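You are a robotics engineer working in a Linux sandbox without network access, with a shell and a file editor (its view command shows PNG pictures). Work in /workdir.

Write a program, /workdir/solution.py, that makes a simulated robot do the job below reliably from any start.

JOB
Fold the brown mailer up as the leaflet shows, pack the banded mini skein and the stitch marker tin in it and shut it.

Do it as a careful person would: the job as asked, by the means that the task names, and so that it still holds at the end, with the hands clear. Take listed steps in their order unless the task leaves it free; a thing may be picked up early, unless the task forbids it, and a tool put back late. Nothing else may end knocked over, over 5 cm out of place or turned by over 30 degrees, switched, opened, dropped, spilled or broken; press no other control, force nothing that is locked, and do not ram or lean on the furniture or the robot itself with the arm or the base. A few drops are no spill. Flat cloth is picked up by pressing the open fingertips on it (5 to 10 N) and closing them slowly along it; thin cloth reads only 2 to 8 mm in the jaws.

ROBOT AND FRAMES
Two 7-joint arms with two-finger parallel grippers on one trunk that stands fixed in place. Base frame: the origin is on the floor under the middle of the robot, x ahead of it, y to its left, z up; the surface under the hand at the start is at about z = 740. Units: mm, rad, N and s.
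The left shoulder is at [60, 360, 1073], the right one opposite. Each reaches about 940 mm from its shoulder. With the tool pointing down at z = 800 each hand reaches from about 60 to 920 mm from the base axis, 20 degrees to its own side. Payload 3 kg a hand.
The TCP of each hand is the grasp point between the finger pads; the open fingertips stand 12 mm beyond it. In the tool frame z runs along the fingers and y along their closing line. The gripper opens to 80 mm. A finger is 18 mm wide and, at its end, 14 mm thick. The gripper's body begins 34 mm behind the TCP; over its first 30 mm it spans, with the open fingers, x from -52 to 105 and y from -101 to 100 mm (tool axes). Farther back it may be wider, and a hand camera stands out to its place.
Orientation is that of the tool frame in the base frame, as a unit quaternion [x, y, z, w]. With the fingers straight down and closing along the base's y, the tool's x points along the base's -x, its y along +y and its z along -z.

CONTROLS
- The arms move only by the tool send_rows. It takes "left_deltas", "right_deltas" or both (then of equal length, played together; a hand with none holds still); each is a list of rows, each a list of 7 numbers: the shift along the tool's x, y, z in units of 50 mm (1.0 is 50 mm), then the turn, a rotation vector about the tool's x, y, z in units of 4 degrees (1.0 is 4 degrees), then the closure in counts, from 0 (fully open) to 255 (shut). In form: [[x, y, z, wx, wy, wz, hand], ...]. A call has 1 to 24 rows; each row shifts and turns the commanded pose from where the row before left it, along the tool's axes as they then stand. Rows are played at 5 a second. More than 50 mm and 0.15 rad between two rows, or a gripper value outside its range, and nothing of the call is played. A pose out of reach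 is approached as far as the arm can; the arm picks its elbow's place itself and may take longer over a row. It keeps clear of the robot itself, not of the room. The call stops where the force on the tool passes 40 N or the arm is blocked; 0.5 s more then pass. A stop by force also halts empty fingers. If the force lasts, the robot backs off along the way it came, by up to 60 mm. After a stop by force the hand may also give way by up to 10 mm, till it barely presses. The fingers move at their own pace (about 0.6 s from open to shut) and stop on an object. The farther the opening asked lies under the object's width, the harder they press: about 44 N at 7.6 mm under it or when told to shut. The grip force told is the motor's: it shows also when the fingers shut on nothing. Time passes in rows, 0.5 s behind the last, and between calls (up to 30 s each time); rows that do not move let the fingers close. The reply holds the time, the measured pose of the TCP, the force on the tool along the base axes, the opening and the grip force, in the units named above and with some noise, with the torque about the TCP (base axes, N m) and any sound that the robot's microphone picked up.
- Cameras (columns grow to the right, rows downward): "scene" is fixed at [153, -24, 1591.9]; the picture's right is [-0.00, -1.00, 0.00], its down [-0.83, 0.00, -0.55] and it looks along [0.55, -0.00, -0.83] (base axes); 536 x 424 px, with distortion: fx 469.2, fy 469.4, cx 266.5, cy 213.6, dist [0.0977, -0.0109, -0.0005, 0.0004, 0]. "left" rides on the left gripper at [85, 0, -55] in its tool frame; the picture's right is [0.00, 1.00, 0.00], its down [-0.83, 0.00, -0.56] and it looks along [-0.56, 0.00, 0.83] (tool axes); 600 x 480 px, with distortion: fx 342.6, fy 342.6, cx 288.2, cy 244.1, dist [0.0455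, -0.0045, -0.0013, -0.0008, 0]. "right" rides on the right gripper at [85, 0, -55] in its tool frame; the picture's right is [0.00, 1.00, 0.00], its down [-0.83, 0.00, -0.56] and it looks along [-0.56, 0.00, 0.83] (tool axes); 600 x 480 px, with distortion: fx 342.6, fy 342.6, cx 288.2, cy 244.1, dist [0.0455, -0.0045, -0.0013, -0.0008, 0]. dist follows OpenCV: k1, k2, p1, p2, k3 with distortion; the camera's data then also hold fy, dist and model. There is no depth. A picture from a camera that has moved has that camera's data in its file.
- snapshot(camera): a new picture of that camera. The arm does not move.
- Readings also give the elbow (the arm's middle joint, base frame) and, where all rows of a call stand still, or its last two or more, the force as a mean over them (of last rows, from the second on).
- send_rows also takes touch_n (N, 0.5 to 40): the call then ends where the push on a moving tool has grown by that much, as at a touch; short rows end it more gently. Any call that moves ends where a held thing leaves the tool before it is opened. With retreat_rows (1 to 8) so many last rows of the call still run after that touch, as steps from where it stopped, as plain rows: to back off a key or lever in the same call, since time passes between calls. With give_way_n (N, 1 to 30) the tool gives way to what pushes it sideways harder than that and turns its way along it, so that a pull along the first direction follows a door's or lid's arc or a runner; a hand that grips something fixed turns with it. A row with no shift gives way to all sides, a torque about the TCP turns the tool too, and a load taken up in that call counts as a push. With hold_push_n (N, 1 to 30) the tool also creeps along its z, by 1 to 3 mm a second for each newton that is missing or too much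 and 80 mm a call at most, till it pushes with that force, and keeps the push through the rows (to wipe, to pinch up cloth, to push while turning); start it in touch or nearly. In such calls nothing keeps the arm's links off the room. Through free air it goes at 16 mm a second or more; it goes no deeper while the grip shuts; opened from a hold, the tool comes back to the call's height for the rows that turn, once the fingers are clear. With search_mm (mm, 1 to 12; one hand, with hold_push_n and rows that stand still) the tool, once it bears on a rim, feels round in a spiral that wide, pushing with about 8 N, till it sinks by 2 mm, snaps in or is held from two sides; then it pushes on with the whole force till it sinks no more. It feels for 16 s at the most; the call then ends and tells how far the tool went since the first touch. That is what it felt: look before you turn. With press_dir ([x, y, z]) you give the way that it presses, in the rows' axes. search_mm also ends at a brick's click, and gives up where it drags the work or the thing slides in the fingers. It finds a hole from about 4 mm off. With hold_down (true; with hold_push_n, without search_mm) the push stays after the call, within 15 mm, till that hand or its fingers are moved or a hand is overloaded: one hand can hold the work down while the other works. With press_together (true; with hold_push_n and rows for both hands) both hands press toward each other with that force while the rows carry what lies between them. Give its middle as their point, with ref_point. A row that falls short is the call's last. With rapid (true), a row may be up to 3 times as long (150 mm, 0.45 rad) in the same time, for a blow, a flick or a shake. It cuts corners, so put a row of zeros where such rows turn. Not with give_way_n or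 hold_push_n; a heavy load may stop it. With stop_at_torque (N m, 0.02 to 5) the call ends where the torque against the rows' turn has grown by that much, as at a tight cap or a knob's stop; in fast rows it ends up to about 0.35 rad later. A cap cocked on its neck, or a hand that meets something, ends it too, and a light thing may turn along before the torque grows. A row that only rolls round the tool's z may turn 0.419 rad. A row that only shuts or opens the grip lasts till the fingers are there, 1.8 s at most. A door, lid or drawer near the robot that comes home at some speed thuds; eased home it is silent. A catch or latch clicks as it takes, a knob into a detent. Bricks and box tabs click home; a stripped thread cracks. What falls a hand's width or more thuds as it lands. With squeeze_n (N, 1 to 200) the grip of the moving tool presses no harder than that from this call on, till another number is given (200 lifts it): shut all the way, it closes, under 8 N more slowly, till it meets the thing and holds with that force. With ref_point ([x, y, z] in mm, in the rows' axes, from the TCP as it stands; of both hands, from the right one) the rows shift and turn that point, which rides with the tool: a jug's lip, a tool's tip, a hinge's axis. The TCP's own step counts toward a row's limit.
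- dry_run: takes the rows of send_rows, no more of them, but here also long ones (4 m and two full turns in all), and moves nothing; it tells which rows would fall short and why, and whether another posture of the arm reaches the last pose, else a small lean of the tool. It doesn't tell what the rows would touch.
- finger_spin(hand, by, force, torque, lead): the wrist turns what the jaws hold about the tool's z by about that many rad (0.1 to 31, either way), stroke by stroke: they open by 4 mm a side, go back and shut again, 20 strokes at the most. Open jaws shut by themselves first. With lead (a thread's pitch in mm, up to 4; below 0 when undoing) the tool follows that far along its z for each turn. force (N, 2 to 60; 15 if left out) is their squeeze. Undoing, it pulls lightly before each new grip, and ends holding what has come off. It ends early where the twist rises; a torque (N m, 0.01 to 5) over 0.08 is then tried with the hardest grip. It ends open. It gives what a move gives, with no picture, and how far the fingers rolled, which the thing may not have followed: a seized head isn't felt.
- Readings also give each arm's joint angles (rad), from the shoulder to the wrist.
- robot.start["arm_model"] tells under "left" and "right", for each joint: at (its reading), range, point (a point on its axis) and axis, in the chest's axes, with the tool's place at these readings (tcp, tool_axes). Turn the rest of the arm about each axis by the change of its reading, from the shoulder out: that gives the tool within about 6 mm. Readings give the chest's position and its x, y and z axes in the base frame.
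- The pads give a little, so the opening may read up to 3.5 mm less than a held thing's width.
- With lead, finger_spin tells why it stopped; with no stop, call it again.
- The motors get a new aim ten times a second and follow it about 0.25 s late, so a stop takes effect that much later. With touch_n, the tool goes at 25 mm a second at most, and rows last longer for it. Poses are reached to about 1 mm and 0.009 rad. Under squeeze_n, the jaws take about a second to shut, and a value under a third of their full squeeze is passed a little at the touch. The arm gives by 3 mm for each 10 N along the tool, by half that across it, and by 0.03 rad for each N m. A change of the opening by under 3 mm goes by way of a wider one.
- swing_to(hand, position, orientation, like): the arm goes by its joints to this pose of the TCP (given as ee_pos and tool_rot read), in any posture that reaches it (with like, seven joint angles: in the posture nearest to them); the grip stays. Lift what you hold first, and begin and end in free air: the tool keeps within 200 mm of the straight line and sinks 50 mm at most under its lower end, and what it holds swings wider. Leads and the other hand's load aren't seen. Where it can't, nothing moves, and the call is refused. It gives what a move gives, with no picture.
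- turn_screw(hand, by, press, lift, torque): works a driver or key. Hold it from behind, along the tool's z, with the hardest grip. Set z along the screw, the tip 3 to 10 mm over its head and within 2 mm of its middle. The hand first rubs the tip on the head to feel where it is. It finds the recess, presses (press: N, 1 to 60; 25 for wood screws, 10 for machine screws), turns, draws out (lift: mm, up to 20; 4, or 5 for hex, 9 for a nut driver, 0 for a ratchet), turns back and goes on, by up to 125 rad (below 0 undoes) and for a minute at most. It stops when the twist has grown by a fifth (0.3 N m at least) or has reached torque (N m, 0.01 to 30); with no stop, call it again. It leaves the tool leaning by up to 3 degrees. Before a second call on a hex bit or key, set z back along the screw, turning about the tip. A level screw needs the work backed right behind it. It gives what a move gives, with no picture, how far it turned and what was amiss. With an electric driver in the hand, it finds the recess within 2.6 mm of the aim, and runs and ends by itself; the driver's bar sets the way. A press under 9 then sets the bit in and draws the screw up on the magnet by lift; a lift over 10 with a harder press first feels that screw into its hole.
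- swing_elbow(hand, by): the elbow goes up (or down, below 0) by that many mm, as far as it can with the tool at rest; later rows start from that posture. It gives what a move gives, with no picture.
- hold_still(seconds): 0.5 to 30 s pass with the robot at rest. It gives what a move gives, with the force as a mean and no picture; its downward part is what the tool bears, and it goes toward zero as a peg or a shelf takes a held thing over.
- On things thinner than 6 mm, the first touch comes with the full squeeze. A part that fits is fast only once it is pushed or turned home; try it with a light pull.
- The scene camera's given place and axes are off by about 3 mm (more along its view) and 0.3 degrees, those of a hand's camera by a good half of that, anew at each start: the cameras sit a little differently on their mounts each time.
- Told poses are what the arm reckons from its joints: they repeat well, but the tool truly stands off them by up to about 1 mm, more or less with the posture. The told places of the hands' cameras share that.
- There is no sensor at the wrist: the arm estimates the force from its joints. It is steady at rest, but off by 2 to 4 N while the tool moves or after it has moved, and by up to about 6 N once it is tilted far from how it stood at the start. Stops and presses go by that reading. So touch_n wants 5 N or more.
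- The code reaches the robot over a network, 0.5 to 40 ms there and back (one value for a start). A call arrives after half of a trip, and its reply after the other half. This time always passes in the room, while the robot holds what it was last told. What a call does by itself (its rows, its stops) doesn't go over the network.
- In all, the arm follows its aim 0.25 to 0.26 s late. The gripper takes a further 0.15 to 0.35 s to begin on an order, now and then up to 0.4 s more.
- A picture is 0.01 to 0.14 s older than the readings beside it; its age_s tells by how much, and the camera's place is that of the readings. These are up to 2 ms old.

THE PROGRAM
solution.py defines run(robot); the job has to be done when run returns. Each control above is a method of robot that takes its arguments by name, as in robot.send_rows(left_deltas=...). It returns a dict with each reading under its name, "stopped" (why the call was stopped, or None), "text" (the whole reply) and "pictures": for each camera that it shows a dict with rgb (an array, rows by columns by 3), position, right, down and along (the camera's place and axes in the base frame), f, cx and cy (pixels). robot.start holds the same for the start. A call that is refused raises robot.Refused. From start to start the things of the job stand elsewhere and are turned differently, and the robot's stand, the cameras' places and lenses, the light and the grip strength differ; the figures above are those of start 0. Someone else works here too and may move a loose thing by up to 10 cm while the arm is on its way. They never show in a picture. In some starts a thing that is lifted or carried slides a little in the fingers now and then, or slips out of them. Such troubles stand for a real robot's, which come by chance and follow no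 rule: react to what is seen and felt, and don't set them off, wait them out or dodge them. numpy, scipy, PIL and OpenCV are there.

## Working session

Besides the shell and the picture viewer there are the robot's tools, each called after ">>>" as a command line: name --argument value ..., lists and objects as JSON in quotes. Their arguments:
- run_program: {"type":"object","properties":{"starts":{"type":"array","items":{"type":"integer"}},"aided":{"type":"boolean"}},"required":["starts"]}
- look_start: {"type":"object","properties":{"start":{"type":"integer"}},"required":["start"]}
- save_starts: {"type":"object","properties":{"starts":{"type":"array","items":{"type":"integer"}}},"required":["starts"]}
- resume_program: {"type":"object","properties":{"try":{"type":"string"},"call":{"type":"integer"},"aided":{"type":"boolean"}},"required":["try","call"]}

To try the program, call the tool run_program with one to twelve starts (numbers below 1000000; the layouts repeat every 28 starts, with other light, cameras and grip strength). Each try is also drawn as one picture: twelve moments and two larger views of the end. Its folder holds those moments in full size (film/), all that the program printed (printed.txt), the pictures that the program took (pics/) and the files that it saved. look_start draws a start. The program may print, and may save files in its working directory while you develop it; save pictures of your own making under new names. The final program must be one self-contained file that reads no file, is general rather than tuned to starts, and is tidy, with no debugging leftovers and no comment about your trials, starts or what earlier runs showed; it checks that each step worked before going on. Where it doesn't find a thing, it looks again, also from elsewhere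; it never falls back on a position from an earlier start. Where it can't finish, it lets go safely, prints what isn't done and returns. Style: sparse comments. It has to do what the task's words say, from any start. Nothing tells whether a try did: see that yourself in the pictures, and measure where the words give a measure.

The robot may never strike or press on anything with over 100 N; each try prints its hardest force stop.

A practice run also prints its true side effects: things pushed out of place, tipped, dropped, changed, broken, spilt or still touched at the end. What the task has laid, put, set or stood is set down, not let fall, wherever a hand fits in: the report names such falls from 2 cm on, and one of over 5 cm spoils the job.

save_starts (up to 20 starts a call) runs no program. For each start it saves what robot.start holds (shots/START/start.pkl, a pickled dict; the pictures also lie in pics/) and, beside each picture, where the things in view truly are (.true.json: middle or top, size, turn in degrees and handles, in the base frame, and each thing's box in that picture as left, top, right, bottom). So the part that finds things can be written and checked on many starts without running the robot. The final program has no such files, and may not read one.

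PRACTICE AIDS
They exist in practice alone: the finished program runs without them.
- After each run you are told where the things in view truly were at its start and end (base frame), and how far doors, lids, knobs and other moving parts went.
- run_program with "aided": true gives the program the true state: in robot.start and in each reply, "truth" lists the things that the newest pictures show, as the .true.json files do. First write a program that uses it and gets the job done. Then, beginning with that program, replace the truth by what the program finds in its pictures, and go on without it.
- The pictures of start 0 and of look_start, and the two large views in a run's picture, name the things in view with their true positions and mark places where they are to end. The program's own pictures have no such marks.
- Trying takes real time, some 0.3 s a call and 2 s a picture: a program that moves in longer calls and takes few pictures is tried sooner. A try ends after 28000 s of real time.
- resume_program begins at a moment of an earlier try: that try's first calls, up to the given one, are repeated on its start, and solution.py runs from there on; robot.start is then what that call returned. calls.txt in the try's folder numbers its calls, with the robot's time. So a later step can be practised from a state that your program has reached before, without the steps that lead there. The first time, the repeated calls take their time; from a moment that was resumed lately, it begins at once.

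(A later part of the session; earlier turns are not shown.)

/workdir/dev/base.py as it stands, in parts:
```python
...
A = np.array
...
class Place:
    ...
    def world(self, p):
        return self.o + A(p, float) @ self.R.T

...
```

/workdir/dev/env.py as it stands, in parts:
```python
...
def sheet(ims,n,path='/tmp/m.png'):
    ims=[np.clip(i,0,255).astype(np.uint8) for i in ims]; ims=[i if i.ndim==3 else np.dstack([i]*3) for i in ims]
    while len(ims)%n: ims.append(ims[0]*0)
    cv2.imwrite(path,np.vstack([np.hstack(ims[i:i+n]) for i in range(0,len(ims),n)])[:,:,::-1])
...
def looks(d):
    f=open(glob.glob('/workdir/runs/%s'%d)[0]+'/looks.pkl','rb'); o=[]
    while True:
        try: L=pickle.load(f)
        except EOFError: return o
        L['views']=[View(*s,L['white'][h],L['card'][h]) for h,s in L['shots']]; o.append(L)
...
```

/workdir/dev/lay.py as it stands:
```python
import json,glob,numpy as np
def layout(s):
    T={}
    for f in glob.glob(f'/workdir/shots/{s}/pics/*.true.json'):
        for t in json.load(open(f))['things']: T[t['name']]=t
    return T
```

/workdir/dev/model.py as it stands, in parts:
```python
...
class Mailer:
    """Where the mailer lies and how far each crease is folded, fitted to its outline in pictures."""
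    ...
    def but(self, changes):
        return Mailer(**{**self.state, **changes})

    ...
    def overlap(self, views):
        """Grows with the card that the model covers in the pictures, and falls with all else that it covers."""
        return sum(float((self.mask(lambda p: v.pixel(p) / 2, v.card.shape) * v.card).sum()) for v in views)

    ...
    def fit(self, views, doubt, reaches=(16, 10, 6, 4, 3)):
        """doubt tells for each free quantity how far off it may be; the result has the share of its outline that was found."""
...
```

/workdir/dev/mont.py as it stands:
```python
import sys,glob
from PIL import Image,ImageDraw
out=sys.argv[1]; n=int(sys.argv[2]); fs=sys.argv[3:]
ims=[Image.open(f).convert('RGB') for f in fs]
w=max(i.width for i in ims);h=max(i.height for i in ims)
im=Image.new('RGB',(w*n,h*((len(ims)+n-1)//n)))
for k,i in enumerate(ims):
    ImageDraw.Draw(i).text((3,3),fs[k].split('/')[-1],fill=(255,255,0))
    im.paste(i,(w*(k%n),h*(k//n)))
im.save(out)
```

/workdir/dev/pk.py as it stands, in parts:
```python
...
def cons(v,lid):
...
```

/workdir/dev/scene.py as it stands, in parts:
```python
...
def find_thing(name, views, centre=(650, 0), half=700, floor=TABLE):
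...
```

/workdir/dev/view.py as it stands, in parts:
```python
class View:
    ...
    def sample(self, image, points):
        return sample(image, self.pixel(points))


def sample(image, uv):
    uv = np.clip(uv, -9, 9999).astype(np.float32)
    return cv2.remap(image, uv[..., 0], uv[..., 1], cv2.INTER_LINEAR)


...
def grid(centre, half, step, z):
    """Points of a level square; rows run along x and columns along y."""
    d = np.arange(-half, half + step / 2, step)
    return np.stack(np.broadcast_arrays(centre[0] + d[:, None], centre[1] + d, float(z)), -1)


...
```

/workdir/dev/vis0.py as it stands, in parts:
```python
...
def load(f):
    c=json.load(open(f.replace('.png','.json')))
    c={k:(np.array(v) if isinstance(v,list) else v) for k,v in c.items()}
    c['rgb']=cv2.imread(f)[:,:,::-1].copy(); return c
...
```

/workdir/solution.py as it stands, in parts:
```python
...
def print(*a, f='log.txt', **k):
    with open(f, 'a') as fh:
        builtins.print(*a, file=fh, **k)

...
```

```bash
cd /workdir; awk '/STEP 8/,0' runs/057_start7/log.txt | grep -v "stand_by" | cut -c1-190; python3 dev/mont.py /tmp/m.png 2 runs/057_start7/film/10_651s.png runs/057_start7/film/11_753s.png
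```

```text
STEP 8 after call 312
315 589s take l(-287 251 62.0)w80.0  
317 590s take l(-284 258 35.2)w49.0  
318 593s take l(-284 258 5.5)w49.0  
319 595s take l(-284 258 5.8)w15.6  
320 596s take l(-284 258 5.8)w15.6  
321 597s take l(-284 257 20.3)w15.6 |S 817 71 767 y999 t99 
322 602s pack l(-280 -42 150.7)w15.6 |S 481 111 879 y999 t99 
323 606s pack l(-51 7 85.6)w15.6 |S 498 -122 814 y999 t99 
324 608s pack l(-50 8 60.7)w15.6 |S 499 -123 789 y999 t99 
325 609s pack l(-50 8 60.7)w41.6 |S 528 -131 761 y999 t99 
326 612s pack l(-150 -111 249.8)w41.6  
327 614s look l(-188 -68 270.3)w79.6 r(188 -68 270.4)w79.9  
STEP 9 after call 331
334 625s take r(323 140 63.3)w79.9  
336 626s take r(326 141 38.8)w61.9  
337 629s take r(325 141 9.3)w61.9  
338 631s take r(325 141 9.3)w46.4  
339 632s take r(325 141 9.3)w46.4  
340 633s take r(326 141 24.7)w46.4 |T 600 -492 764 y52 t0 
341 637s pack r(262 -29 118.2)w46.4 |T 440 -406 858 y14 t0 
342 640s pack r(32 20 52.2)w46.4 |M 505 -151 746 y-98 t4|S 532 -132 763 y999 t99|T 522 -185 792 y14 t0 
343 643s pack r(31 22 36.7)w46.4 B=84 lid=-21 rbe=89 |M 504 -151 741 y-98 t0|S 533 -134 760 y999 t99|T 523 -185 776 y14 t1 touch
344 644s pack r(31 21 37.1)w54.4 lt=88 |S 531 -130 761 y999 t99|T 513 -196 767 y12 t82 
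345 647s pack r(150 -111 247.2)w54.4 lid=-19  
347 651s look l(-188 -69 268.7)w79.6 r(188 -69 270.7)w80.0  
STEP 10 after call 351
352 656s crease r(117 79 120.8)w60.0  
353 657s crease r(114 87 121.3)F(-3 5 -0)w2.7 |M 501 -150 742 y-100 t0|S 527 -129 762 y999 t99|T 510 -195 767 y10 t82 
354 663s take_tuck l(-213 42 199.2)w43.6  
355 665s take_tuck l(-57 108 192.6)w43.6  
356 667s take_tuck l(-57 110 192.4)w2.7 |M 498 -151 743 y-98 t0|S 521 -128 762 y999 t99|T 509 -196 767 y12 t82 
357 670s crease l(-58 77 170.0)w2.7 tuck=101  
359 678s crease l(-58 91 187.6)w2.7 tuck=56 |M 497 -153 742 y-97 t0|S 519 -129 762 y999 t99 
360 679s crease r(116 84 121.5)w39.7  
361 680s crease r(176 82 121.1)w39.7  
362 682s fold_wing r(129 132 98.6)w39.7  
363 686s fold_wing r(74 73 127.3)w39.8 rw=111 |M 497 -150 742 y-98 t0|T 507 -195 767 y11 t82 
364 688s fold_wing r(59 69 128.6)w39.8 rw=127  
365 691s fold_wing r(49 78 123.9)w16.6 rw=159 |M 499 -152 742 y-98 t0|S 523 -129 761 y999 t99|T 509 -196 767 y11 t82 
367 699s fold_wing r(54 67 128.8)w40.1 rw=130  
368 700s fold_wing r(95 68 128.6)w40.1 rw=94  
369 702s fold_wing r(190 68 128.4)w40.1  
370 703s drop_tuck l(-58 89 188.0)w29.7  
371 704s drop_tuck l(-167 89 187.8)w29.7  
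372 709s drop_tuck l(-238 6 182.8)w43.7  
373 711s drop_tuck l(-242 7 169.3)w43.7  
374 714s look l(-190 -62 269.3)w79.7 r(186 -62 269.6)w80.0  
STEP 11 after call 378
379 720s take_tuck r(213 40 199.6)w44.0  
380 723s take_tuck r(56 80 189.5)w44.0  
381 726s take_tuck r(57 84 191.1)w2.8 |M 494 -151 741 y-98 t0|S 518 -129 761 y999 t99|T 507 -196 767 y10 t82 
382 728s fold_wing l(-130 131 99.5)w39.7 tuck=57  
383 733s fold_wing l(-75 74 126.7)F(-2 -6 -4)w39.8 lw=109 |M 488 -151 742 y-98 t0|S 513 -128 761 y999 t99|T 501 -196 767 y11 t82 
384 734s fold_wing l(-59 70 128.2)F(-3 -5 -3)w39.9 lw=126  
385 737s fold_wing l(-50 81 123.4)F(-1 -6 -2)w16.9 lw=158  
387 745s fold_wing l(-55 70 129.0)w40.3 lw=129  
388 747s fold_wing l(-96 70 128.3)F(2 -6 -3)w40.2 lw=93  
389 748s fold_wing l(-191 70 129.3)w40.2  
390 752s lower r(57 3 167.7)F(-3 3 6)w2.8 lid=21 tuck=79 |M 459 -145 741 y-98 t0|S 484 -123 761 y999 t99|T 484 -188 766 y6 t82 stopped in row 17 (right hand): the force on the tool passed it
TROUBLE stopped in row 17 (right hand): the force on the tool passed its limit at 45 N (the readings are from after the stop); the commanded pose is now the measured one
TROUBLE stopped in row 17 (right hand): the force on the tool passed its limit at 45 N (the readings are from after the stop); the commanded pose is now the measured one
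```

View /tmp/m.png

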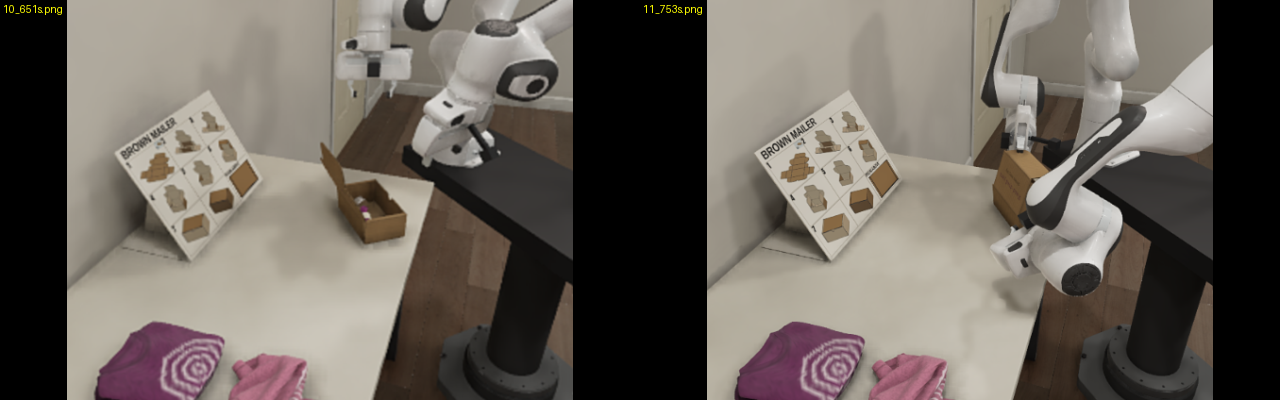

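```bash
cd /workdir; cut -c1-200 runs/053_start55/log.txt | tail -28 | sed 's/F(-\?[0-5] -\?[0-5] -\?[0-5])//g'; grep -h "def lower" -A12 runs/053_start55/solution.py | head -0; python3 - <<'E'
import json,glob
t=json.load(open(glob.glob('/workdir/shots/0/pics/*scene*.true.json')[0]))
t=t if isinstance(t,list) else t.get('things',t)
for x in t:
    if any(k in x['name'] for k in ('skein','tin')) or x['name']=='brown mailer': print(x)
E
```

```text
26 409s take_tuck r(224 13 199.8)w43.8 tuck=56 lfe=90 lbe=90 rbe=90 lo=90 lt=90 li=90 ro=90 rt=89 ri=91 lw=1 rw=92 | 527 -86 741 y-109 t0 
27 414s take_tuck r(57 59 191.6)w43.8 F=89 B=89 lid=-14 tuck=56 rbe=90 lo=90 lt=90 ro=90 rt=89 ri=91 lw=1 rw=92 | 527 -86 741 y-109 t0 
28 416s take_tuck r(57 62 192.3)w2.6 F=89 B=89 lid=-14 tuck=57 rbe=90 lo=90 lt=90 ro=90 rt=89 ri=91 lw=1 rw=92 | 525 -84 742 y-109 t0 
29 419s fold_wing l(-129 123 111.7)w39.4 lid=-14 tuck=57 lbe=90 rbe=90 lo=90 lt=90 li=90 ro=90 rt=89 ri=91 lw=1 rw=92 | 525 -84 742 y-109 t0 
30 424s fold_wing l(-75 61 127.8)w39.4 B=89 lid=-16 tuck=59 lfe=90 lbe=90 rbe=90 lo=90 lt=90 li=90 rt=89 lw=112 rw=92 | 521 -85 742 y-109 t0 
31 425s fold_wing l(-60 56 128.5)F(-6 1 -1)w39.4 F=89 B=89 lid=-16 tuck=59 lfe=90 lbe=90 lo=90 lt=90 li=90 rt=89 lw=128 rw=92 | 522 -85 742 y-109 t0 
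32 429s fold_wing l(-49 64 126.3)w17.1 F=89 B=89 lid=-14 tuck=57 lfe=90 lbe=90 lo=90 lt=90 li=90 rt=89 lw=158 rw=92 | 526 -84 742 y-109 t0 
33 435s fold_wing F=89 B=89 lid=-14 tuck=57 lfe=90 lbe=90 lo=90 lt=90 li=90 rt=89 lw=158 rw=92 | 526 -84 742 y-109 t0 
34 437s fold_wing l(-55 52 128.3)w39.4 F=89 B=89 lid=-14 tuck=57 lfe=90 lbe=90 lo=90 lt=90 li=90 rt=89 lw=130 rw=92 | 526 -85 742 y-109 t0 
35 439s fold_wing l(-96 53 128.9)w39.4 B=89 lid=-14 tuck=57 lfe=90 lbe=90 rbe=90 lo=90 lt=90 li=90 rt=89 lw=93 rw=92 | 525 -84 742 y-109 t0 
36 440s leave l(-191 53 129.0)w39.4 lid=-14 tuck=57 lfe=90 lbe=90 rbe=90 lo=90 lt=90 li=90 rt=89 ri=91 lw=93 rw=92 | 525 -84 742 y-109 t0 
37 445s crease r(58 -53 118.6)F(2 -3 6)w2.6 F=89 lid=60 tuck=58 lbe=89 rbe=90 lo=90 lt=90 ro=90 rt=87 ri=93 lw=93 rw=92 | 521 -81 742 y-109 t0 
38 450s crease F=89 lid=60 tuck=58 lbe=89 rbe=90 lo=90 lt=90 ro=90 rt=87 ri=93 lw=93 rw=92 | 521 -81 742 y-109 t0 
39 452s crease r(57 -29 154.4)w2.6 F=89 lid=40 tuck=56 lbe=89 rbe=89 lo=90 lt=90 ro=90 rt=86 ri=93 lw=93 rw=92 | 523 -83 742 y-109 t0 
40 453s drop_tuck r(57 -29 154.4)w30.7 F=89 lid=34 tuck=56 lbe=89 rbe=89 lo=90 lt=90 ro=90 rt=86 ri=93 lw=93 rw=92 | 523 -83 741 y-109 t0 
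41 454s leave r(167 -30 154.5)w30.7 tuck=56 lfe=90 lbe=89 rbe=89 lo=90 lt=90 li=90 ro=90 rt=86 ri=93 lw=93 rw=92 | 523 -83 741 y-109 t0 
42 460s drop_tuck r(232 5 196.8)w43.5 B=84 lid=34 tuck=56 lfe=90 lbe=89 lo=90 lt=90 li=90 ro=90 rt=86 lw=93 rw=92 | 523 -83 741 y-109 t0 
43 462s drop_tuck r(241 5 169.2)w43.5 lid=34 lfe=90 lbe=89 rbe=89 lo=90 lt=90 li=90 ro=90 rt=86 ri=93 lw=93 rw=92 | 523 -83 741 y-109 t0 
44 467s tuck_in l(-14 -34 178.8)w0.0 r(24 46 93.0)w75.7 F=89 B=85 lid=34 tuck=56 lbe=89 rbe=89 lt=90 ro=90 rt=86 ri=93 lw=93 rw=92 | 518 -81 741 y-110 t0 
45 471s both l(-14 -42 102.4)F(-0 -6 0)w0.0 r(23 35 87.1)w75.7 F=89 B=85 lid=54 tuck=108 lfe=90 rbe=89 lt=90 ro=90 rt=86 ri=93 lw=93 rw=92 | 521 -83 741 y-111 t0 
46 473s both l(-13 -54 71.9)w0.0 r(22 27 78.0)w75.7 F=89 B=86 lid=70 tuck=103 lfe=90 rbe=89 lt=90 ro=90 rt=86 ri=93 lw=93 rw=92 | 522 -84 742 y-113 t0 
47 475s tuck_in l(-144 -107 150.2)w0.0 F=89 B=86 lid=70 tuck=100 lbe=89 rbe=89 lt=90 ro=90 rt=86 ri=93 lw=93 rw=92 | 520 -84 741 y-113 t0 
48 479s tuck_in r(20 27 62.8)w75.7 F=89 B=86 lid=96 tuck=83 lbe=90 rbe=89 lt=90 ro=90 rt=86 ri=93 lw=92 rw=92 | 516 -84 741 y-113 t0 
49 490s tuck_in F=89 B=86 lid=96 tuck=83 lbe=89 rbe=90 lt=90 ro=90 rt=86 ri=93 lw=92 rw=92 | 516 -84 741 y-113 t0 
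50 491s tuck_in r(16 91 135.9)w75.7 B=86 lid=96 lfe=90 lbe=89 rbe=90 lo=90 lt=90 ro=90 rt=86 ri=93 lw=92 rw=92 | 516 -84 741 y-113 t0 
51 507s tuck_in B=86 lid=96 lfe=90 lbe=89 rbe=90 lo=90 lt=90 ro=90 rt=86 ri=93 lw=92 rw=92 | 516 -84 741 y-113 t0 
52 522s tuck_in B=86 lid=96 lfe=90 lbe=89 rbe=90 lo=90 lt=90 ro=90 rt=86 ri=93 lw=92 rw=92 | 516 -84 741 y-113 t0 
53 538s tuck_in B=86 lid=96 lfe=90 lbe=89 rbe=90 lo=90 lt=90 ro=90 rt=86 ri=93 lw=92 rw=92 | 516 -84 741 y-113 t0 
{'name': 'brown mailer', 'centre': [579.0, -9.0, 741.0], 'size': [186.0, 108.0, 3.0], 'yaw': -148.0, 'tilt': 0, 'foot_top_z': [740.0, 743.0], 'box': [214, 225, 310, 323]}
{'name': 'banded mini skein', 'centre': [851.0, 205.0, 752.0], 'size': [110.0, 35.0, 24.0], 'yaw': 93.0, 'tilt': 0, 'foot_top_z': [740.0, 764.0], 'box': [144, 155, 194, 171]}
{'name': 'stitch marker tin', 'centre': [481.0, -245.0, 749.0], 'size': [48.0, 48.0, 18.0], 'yaw': -168.0, 'tilt': 0, 'foot_top_z': [740.0, 758.0], 'box': [374, 302, 402, 330]}
```

```bash
cd /workdir/dev; cat k4.py; sed -n 1,98p kin.py | cut -c1-200
```

```text
import pickle,numpy as np,sys
R=pickle.load(open(sys.argv[1] if len(sys.argv)>1 else '/workdir/dev/feas.pkl','rb'))
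steps=list(dict.fromkeys(k[0] for k in next(iter(R.values()))))
print(steps)
ys=sorted({p[1] for p in R})[::-1]
for yaw in sorted({p[2] for p in R}):
    print('%-5d'%yaw, ''.join(('%-'+str(len(steps)+2)+'d')%y for y in ys))
    for x in sorted({p[0] for p in R})[::-1]:
        s='%d   '%x
        for y in ys:
            o=R.get((x,y,yaw))
            if not o: s+=' '*(len(steps)+2); continue
            for st in steps:
                b=[h for h in ('left','right') if (st,h) in o and (o[st,h][2]>1 or o[st,h][3]>.01)]
                v=max(o[st,h][4] for h in ('left','right') if (st,h) in o)
                s+='B' if len(b)==2 else b[0][0].upper() if b else 'v' if v>.6 else '.'
            s+='  '
        print(s)
import pickle, glob, numpy as np
from scipy.spatial.transform import Rotation as Rot
A=np.array
S=pickle.load(open('/workdir/shots/0/start.pkl','rb'))
MODEL={h:{k:A(v,float) for k,v in m.items()} for h,m in S['arm_model'].items()}
CH=A([0,0,1073.])
def rod(a,t):
    K=A([[0,-a[2],a[1]],[a[2],0,-a[0]],[-a[1],a[0],0]])
    return np.eye(3)+np.sin(t)*K+(1-np.cos(t))*K@K
def fk(h,q):
    m=MODEL[h]; R=np.eye(3); t=np.zeros(3); P=[];Z=[]
    for i in range(7):
        p=m['point'][i]; a=m['axis'][i]/np.linalg.norm(m['axis'][i])
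        P.append(R@p+t+CH); Z.append(R@a)
        Ri=rod(a,q[i]-m['at'][i]); t=t+R@(p-Ri@p); R=R@Ri
    return R@m['tcp']+t+CH, R@m['tool_axes'].T, A(P), A(Z)
def jac(h,q):
    p,R,P,Z=fk(h,q)
    return p,R,np.vstack([np.cross(Z,p-P).T/1000,Z.T])
def trace(run):
    f=open(glob.glob('/workdir/runs/%s*'%run)[0]+'/trace.pkl','rb'); o=[]
    while True:
        try: o.append(pickle.load(f))
        except EOFError: return o

HOME={'left':A([.12,.3,.09,2.,0,.9,-.8]),'right':A([.12,.3,.09,2.,0,.9,-.8])}
def ik(h,q,p,R,n=12,like=None):
    lo,hi=MODEL[h]['range'].T; q=q.copy()
    for i in range(n):
        p0,R0,J=jac(h,q)
        e=np.r_[(p-p0)/1000,Rot.from_matrix(R@R0.T).as_rotvec()]
        if like is None and np.abs(e).max()<2e-4: break
        free=np.ones(7,bool)
        for _ in range(3):
            Jf=J*free
            Ji=Jf.T@np.linalg.inv(Jf@Jf.T+1e-5*np.eye(6))
            d=Ji@e
            if like is not None and i<n-8: d+=(np.eye(7)-Ji@Jf)@((like-q)*free)*.3
            d*=min(1,.3/max(np.abs(d).max(),1e-9))
            bad=((q+d>hi)|(q+d<lo))&free
            if not bad.any(): break
            free&=~bad
        q=np.clip(q+d,lo,hi)
    p0,R0,_,_=fk(h,q)
    return q,np.linalg.norm(p-p0),np.linalg.norm(Rot.from_matrix(R@R0.T).as_rotvec())
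def balls(h,q):
    p,R,P,Z=fk(h,q); o=[]
    for a,b,r in ((P[0],P[2],65),(P[3],P[4],58),(P[4],P[6]-R[:,2]*107,52),(P[6]-R[:,2]*150,p-R[:,2]*150,48)):
        o+=[[*(a+(b-a)*t),r] for t in np.linspace(0,1,5)]
    for y in (-82,-41,0,41,82):
        for z in (-54,-95): o.append([*(p+R@[0,y,z]),22])
    o+=[[*(p+R@[95,0,-65]),22],[*(p+R@[-36,0,-62]),20]]
    return A(o)
class Fake:
    Refused=RuntimeError
    def __init__(s):
        s.q={h:A(S[h+'_joint angles']) for h in MODEL}; s.cmd={h:fk(h,s.q[h])[:2] for h in MODEL}; s.t=0; s.log=[]
        s.start=s.reply()
    def reply(s,**k):
        r=dict(stopped=None,text='',time=s.t,heard='click',**k)
        for h in MODEL:
            p,R=s.cmd[h]
            r.update({h+'_ee_pos':p,h+'_tool_rot':Rot.from_matrix(R).as_quat(),h+'_width':3.,h+'_wrist_force':[0,0,0],h+'_joint angles':s.q[h]})
        return r
    def hold_still(s,seconds): s.t+=seconds; return s.reply()
    def swing_to(s,hand,position,orientation,like=None):
        R=Rot.from_quat(orientation).as_matrix(); like=A(like)
        s.q[hand],e,w=ik(hand,like,A(position),R,60,like); s.cmd[hand]=(A(position),R); s.t+=2
        return s.reply()
    def send_rows(s,**k):
        hs=[h for h in MODEL if h+'_deltas' in k]
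        for rows in zip(*[k[h+'_deltas'] for h in hs]):
            rec={}
            for h,row in zip(hs,rows):
                p,R=s.cmd[h]; q0=s.q[h]
                for f in (.5,1):
                    p1=p+R@A(row[:3])*50*f; R1=R@Rot.from_rotvec(np.radians(A(row[3:6])*4*f)).as_matrix()
                    s.q[h],e,w=ik(h,s.q[h],p1,R1)
                s.cmd[h]=(p1,R1); rec[h]=(s.q[h].copy(),e,w,np.abs(s.q[h]-q0).max())
            a,b=(balls(h,s.q[h]) for h in MODEL)
            rec['d']=(np.linalg.norm(a[:,None,:3]-b[None,:,:3],axis=2)-a[:,None,3]-b[None,:,3]).min()
            rec['balls']=np.vstack([a,b])
            s.log.append(rec); s.t+=.2
        s.t+=.55
        r=s.reply()
        if 'touch_n' in k: r['stopped']='as much as was asked'
        return r
    def report(s,name):
        o='%-12s %3ds d=%3d'%(name,s.t,min([r['d'] for r in s.log] or [999]))
        for h in MODEL:
            L=[r[h] for r in s.log if h in r]
            if L:
                Q=A([l[0] for l in L])
                o+=' |%s '%h[0]+' '.join('q%d %.1f..%.1f'%(i+1,Q[:,i].min(),Q[:,i].max()) for i in (2,3,4,5,6))+' v%.2f'%max(l[3] for l in L)
                e,w=max(l[1] for l in L),max(l[2] for l in L)
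                if e>1 or w>.01: o+=' SHORT %.0f %.2f'%(e,w)
        log,s.log=s.log,[]
        print(o); return log
```

```bash
cd /workdir/dev; grep -n "take\|put_by" ../runs/057_start0/log.txt | cut -c1-120 | head -24; python3 -c "
exec(open('env.py').read())
ims=[]
for d in ('057_start7','057_start0'):
  for L in looks(d):
    if L['kind']=='other' and len(L['views'])==1:
        v=L['views'][0]; t=L['things']['banded mini skein']
        T=find_thing('skein',[v],v.eye,200)
        if T and np.linalg.norm((T.o-v.eye)[:2])<140:
            ims.append(cv2.resize(v.rgb,(450,360)));  g=T.world(grid((0,0),60,1/3,0))[:360,:360]; ims.append(np.hstack([v.sample(v.rgb,g),np.zeros((360,90,3))]))
L=[L for L in looks('057_start7') if L['kind']=='look']
for l in L[-3:-1]: ims+= [cv2.resize(v.rgb,(450,360)) for v in l['views']]
print(len(ims)); sheet(ims[:4]+ims[-4:],4)
"
```

```text
5:9 16s take l(-363 -68 63.1)w79.9  
6:11 17s take l(-360 -65 38.4)w49.0  
7:12 20s take l(-360 -65 7.5)w49.0  
8:13 23s take l(-360 -65 7.7)w14.8 |S 852 206 753 y999 t99 
9:14 24s take l(-360 -65 7.6)w14.8  
10:15 25s take l(-360 -65 22.3)w14.8 |S 852 206 768 y999 t99 
11:16 27s put_by l(-332 -66 37.9)w14.8 |S 850 204 783 y999 t99 
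12:17 30s put_by l(-332 -66 8.9)w14.8 |S 849 204 754 y999 t99 
13:18 31s put_by l(-331 -66 8.9)w54.7 |S 849 204 752 y999 t99 
14:19 32s put_by l(-332 -66 68.3)w54.7  
16:22 41s take r(209 150 60.4)w79.9  
17:24 42s take r(208 151 35.0)w61.9  
18:25 45s take r(208 150 4.8)w61.9  
19:26 47s take r(208 150 4.8)w46.4  
20:27 48s take r(208 150 4.8)w46.4  
21:28 49s take r(208 150 19.6)w46.4 |T 482 -246 764 y-168 t0 
22:29 52s put_by r(145 330 35.3)w46.4 |T 631 -365 779 y-168 t0 
23:30 54s put_by r(145 330 5.3)w46.4 |T 631 -365 750 y-168 t0 
24:31 56s put_by r(145 330 5.3)w68.8  
25:32 57s put_by r(145 330 65.1)w68.8  
4
```

View /tmp/m.png

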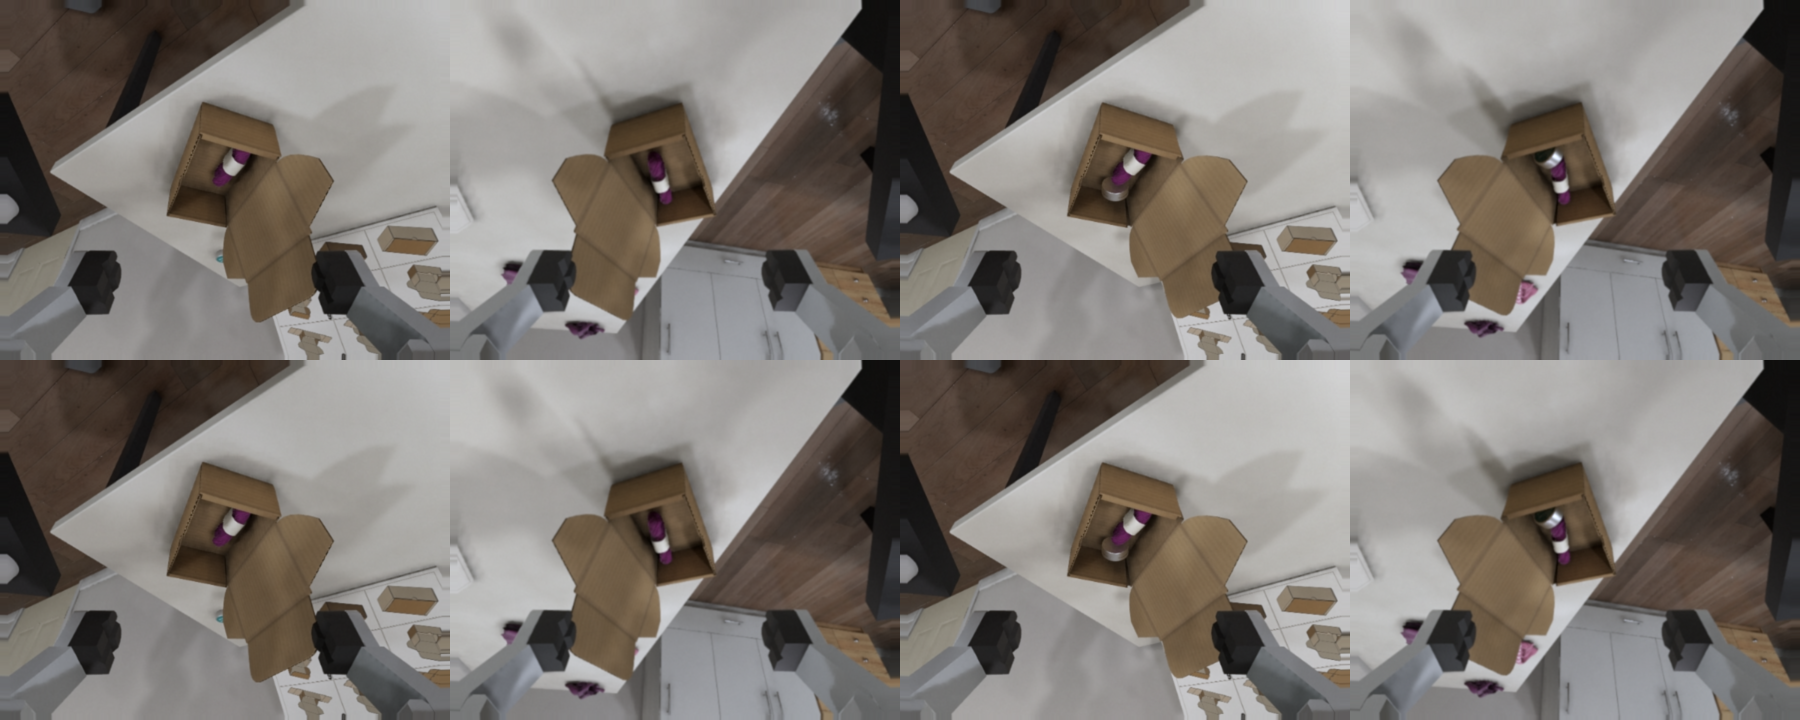

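```bash
cd /workdir/dev; cat pk.py
```

```text
import os; os.environ['OMP_NUM_THREADS']='1'
exec(open('/workdir/dev/base.py').read())
import sys
from scipy.optimize import minimize
np.set_printoptions(precision=1,suppress=True)
def boxpts(x,y,h,d=7):
    g=[np.linspace(a,b,int(abs(b-a)/d)+2) for a,b in (x,y,h)]
    P=A(list(itertools.product(*g))); on=sum((np.isclose(P[:,i],s[0])|np.isclose(P[:,i],s[1]))*1 for i,s in enumerate((x,y,h)))
    return P[on>=2]*[1,1,-1]
w=21
parts=[((-9,9),(w,w+15),(0,16)),((-10,10),(w,w+21),(16,31)),((-10,10),(w,w+26),(31,46))]
parts+=[(a,(-b[1],-b[0]),c) for a,b,c in parts]+[((-20,20),(-102,102),(46,130)),((-52,-20),(-16,16),(56,93)),((76,114),(-15,15),(60,90)),((-45,45),(-45,45),(120,250))]
H=np.vstack([boxpts(*p,d=3) for p in parts])
def sdf(P,lo,hi):
    q=np.maximum(A(lo)-P,P-A(hi)); return np.linalg.norm(np.maximum(q,0),axis=1)+np.minimum(q.max(1),0)
RIM=np.vstack([np.linspace([-85,-52.5,69],[85,-52.5,69],60),np.linspace([-85,52.5,69],[85,52.5,69],60),np.linspace([85,-52,70],[85,52,70],40),np.linspace([-85,-52,70],[-85,52,70],40),np.linspace([95,-52,70],[95,52,70],40),np.linspace([-95,-52,70],[-95,52,70],40)])
RIM=np.vstack([RIM-[0,0,d] for d in (0,10,20,35,50)])
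SK=A([[sx*47,sy*9,sz*4] for sx in(-1,1) for sy in(-1,1) for sz in (-1,1)],float)
def cons(v,lid):
    off,lean,hd,ax,ay,x,y,z=v
    R=rot('x',ax)@rot('y',ay)@down(hd); t=A([x,y,z])
    P=H@R.T+t; L=(P-[0,54,68.5])@rot('x',lid)
    c=[(-1.5-L[:,1]).min()-3]
    Q=(RIM-t)@R*[1,1,-1]
    c+=[sdf(Q,[p[0][0],p[1][0],p[2][0]],[p[0][1],p[1][1],p[2][1]]).min()-3 for p in parts]
    B=A([[sx*20,sy*102,-46] for sx in(-1,1) for sy in (-1,1)]); F=A([[sx*9,sy*(w+14),0] for sx in(-1,1) for sy in (-1,1)])@R.T+t
    c+=[50-np.abs(F[:,1]).max(),82-np.abs(F[:,0]).max()]
    S=((SK+[0,0,12]-[off,0,4+9*abs(sin(lean))])@down(0,lean))@R.T+t
    c+=[S[:,2].min()-8-4,52.5-8-4-np.abs(S[:,1]).max(),82-8-np.abs(S[:,0]).max()]
    ax_=S[4]-S[0]; ang=np.degrees(np.arctan2(abs(ax_[1]),abs(ax_[0])))
    c+=[float(sys.argv[2])-ang,-19-S.mean(0)[0],S.mean(0)[0]+21,S.mean(0)[1]+7]
    return A(c),S.mean(0),ang
lid=float(sys.argv[1]); rng=np.random.default_rng(0); res=[]
for k in range(6):
    v=[-38,-22,rng.uniform(-60,0),rng.uniform(10,35),rng.uniform(-10,20),-50,5,65]
    r=minimize(lambda v:cons(v,lid)[1][2],v,method='SLSQP',bounds=[(-38,-37),(-float(sys.argv[3]),-float(sys.argv[3])+.1),(-100,100),(-10,60),(-50,50),(-80,80),(-50,50),(20,100)],constraints=dict(type='ineq',fun=lambda v:cons(v,lid)[0]),options=dict(maxiter=60,eps=1e-2))
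    c,m,ang=cons(r.x,lid)
    if c.min()>-.5: res.append((m[2]-15,r.x,m,ang))
for r in sorted(res,key=lambda r:r[0])[:2]: print('fall %.0f'%r[0],r[1],r[2],round(r[3]))
```

```bash
cd /workdir/dev; python3 - <<'E'
s=open('pk.py').read()
s=s[:s.index("    c+=[float(sys.argv[2])-ang")]+'''    m=S.mean(0); seg=m+np.linspace(-.4,.4,15)[:,None]*ax_
    c+=[np.linalg.norm(seg[:,:2]-[float(sys.argv[2]),-22],axis=1).min()-44, 77-8-np.abs(S[:,0]).max()]
    return A(c),m,(round(ang),round(S[:,2].min()-11),round(np.degrees(np.arcsin(R[2,1]))),seg[0],seg[-1])
lid=float(sys.argv[1]); rng=np.random.default_rng(0); res=[]
for k in range(5):
    v=[-38,-22,rng.uniform(-60,30),rng.uniform(10,35),rng.uniform(-10,20),rng.uniform(-50,0),5,65]
    r=minimize(lambda v:cons(v,lid)[1][2],v,method='SLSQP',bounds=[(-38,-37),(-float(sys.argv[3]),-float(sys.argv[3])+.1),(-100,100),(-10,60),(-50,50),(-80,80),(-50,50),(20,100)],constraints=dict(type='ineq',fun=lambda v:cons(v,lid)[0]),options=dict(maxiter=60,eps=1e-2))
    c,m,ang=cons(r.x,lid)
    if c.min()>-.5: res.append((m[2]-15,r.x,m,ang))
for r in sorted(res,key=lambda r:r[0])[:1]: print(sys.argv[1:],'fall %.0f'%r[0],r[1],r[2],r[3])
'''
open('pk2.py','w').write(s)
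E
for a in "-13 32 15" "-13 -32 15"; do python3 pk2.py $a & done; wait; for a in "-13 32 30" "-13 -32 30"; do python3 pk2.py $a & done; wait;  for a in "-35 32 15" "-35 -32 15"; do python3 pk2.py $a & done; wait
```

```text
['-13', '-32', '15'] fall 40 [-38.  -15.  -15.9  38.3  15.3  -8.5  16.4  72.1] [25.7 16.7 54.7] (7, 10, -33, array([-5.4, 13. , 75.4]), array([56.9, 20.4, 33.9]))
['-13', '32', '15'] fall 35 [-38.  -15.  -17.   38.2  21.3 -47.8  10.9  70.3] [-15.4  12.8  49.8] (10, 2, -31, array([-44.2,   7.7,  73.4]), array([13.4, 17.9, 26.2]))
['-13', '-32', '30'] fall 31 [-38.  -29.9  -8.4  35.2   6.3  -4.5  12.8  64.5] [27.9 19.9 45.6] (17, 1, -34, array([-2.1, 11. , 66.4]), array([57.9, 28.8, 24.7]))
['-13', '32', '30'] fall 31 [-38.  -30.   -8.4  35.2   6.1 -50.4  12.8  64.4] [-18.   19.9  45.5] (16, 1, -34, array([-48. ,  11.1,  66.4]), array([12. , 28.8, 24.7]))
['-35', '-32', '15'] fall 28 [-38.  -15.   -9.9  25.   14.6  -9.9  16.4  57.9] [25.3 16.2 42.7] (4, 1, -22, array([-6.8, 14.1, 62. ]), array([57.5, 18.4, 23.3]))
['-35', '32', '15'] fall 24 [-38.  -15.   -1.4  21.1  13.  -57.3   7.9  51.7] [-21.1  11.7  39.4] (9, 1, -21, array([-54.3,   6.2,  56.2]), array([12.1, 17.2, 22.7]))
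```

```bash
cd /workdir/dev; cat >> model.py <<'E'

    def seek(self, views, doubt):
        """Fits from the nearby state that covers the card in the pictures best."""
        def worth(m):
            return m.overlap(views) - 12 * sum(abs(m[k] - self[k]) / doubt[k] for k in doubt)
        best = self
        for spans in (np.arange(-4, 5), A([-1, -.5, 0, .5, 1])):
            for k in doubt:
                best = max((best.but({k: best[k] + d}) for d in spans * doubt[k]), key=worth)
        return best.fit(views, doubt, (10, 6, 4, 3))
E
cat > t_rec.py <<'E'
exec(open('env.py').read())
for d in sys.argv[1:]:
    for i,L in enumerate(l for l in looks(d) if l['kind']=='look'):
        t0=time.time(); ex=L['expected']; g=Mailer(**L['before']).but(ex); T=g.but(L['true'])
        doubt=dict(x=5,y=5,yaw=2)
        if g['back']>30: doubt.update(back=4,lid=3,tuck=3)
        doubt.update({k:8 for k in ex})
        m=g.seek(L['views'],doubt)
        print(d[4:],i,'%.1fs share %.2f'%(time.time()-t0,m.share),' '.join('%s %.1f'%(k,m[k]-T[k]) for k in ('x','y','yaw')),'|',' '.join('%s %.0f(%.0f)'%(k,m[k]-T[k],T[k]) for k in list(doubt)[3:] if abs(m[k]-T[k])>1.5))
E
python3 t_rec.py 057_start7 057_start0 057_start10 057_start14
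```

```text
start7 0 0.2s share 0.88 x -0.4 y 1.7 yaw -0.5 | 
start7 1 0.3s share 0.91 x -0.4 y 0.8 yaw -0.1 | tuck -2(20)
start7 2 0.6s share 0.90 x -1.4 y 1.6 yaw 0.3 | lid -2(-17) tuck 2(15) front 2(89) left back ear -2(-13) right front ear 2(-16) right back ear -2(-13)
start7 3 0.5s share 0.88 x -0.3 y 0.5 yaw 0.0 | tuck -3(15) right back ear 3(86)
start7 4 0.5s share 0.88 x -0.1 y 0.7 yaw -0.1 | lid -3(-16) left back ear 13(83)
start7 5 0.5s share 0.89 x -0.4 y 0.9 yaw 0.4 | lid -2(-16) right inner -2(18)
start7 6 0.6s share 0.88 x -0.6 y -0.1 yaw 0.1 | right outer 4(90) right back ear -6(90)
start7 7 0.6s share 0.96 x -0.2 y 1.2 yaw -0.3 | left outer 7(90) left top 2(88)
start7 8 0.4s share 0.94 x -0.3 y 0.4 yaw -0.2 | lid -3(-15) tuck 3(15)
start7 9 0.4s share 0.91 x -0.3 y 0.2 yaw 0.1 | tuck -4(15)
start7 10 0.4s share 0.97 x 0.1 y 0.6 yaw -0.1 | back 2(84) lid -2(-17) tuck 2(54) right wing 3(94)
start0 0 0.2s share 0.84 x -0.6 y -1.8 yaw -0.2 | 
start0 1 0.3s share 0.83 x -1.3 y -2.2 yaw 0.7 | front -5(20) tuck 3(20)
start0 2 0.6s share 0.73 x -0.6 y -3.0 yaw 0.5 | back 2(80) lid -4(-15) tuck -2(16) front 3(91) left front ear -2(-24) left back ear -3(-3) right back ear -2(-3)
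start0 3 0.5s share 0.91 x -2.0 y -2.6 yaw 0.3 | back -2(66) lid 2(-15) right back ear 4(82)
start0 4 0.5s share 0.85 x -1.8 y -1.9 yaw 0.3 | back -3(67) lid 3(-15) left back ear 11(84)
start0 5 0.5s share 0.90 x -1.7 y -1.5 yaw -0.1 | back -2(67) lid 2(-15) left inner -4(16)
start0 6 0.6s share 0.83 x -2.8 y -2.4 yaw -0.6 | right outer 2(90)
start10 0 0.2s share 0.92 x 0.1 y 1.3 yaw -0.3 | 
start10 1 0.3s share 0.90 x 0.4 y 0.4 yaw 0.5 | tuck -2(22)
start14 0 0.2s share 0.14 x -34.0 y -84.5 yaw 21.2 | 
```

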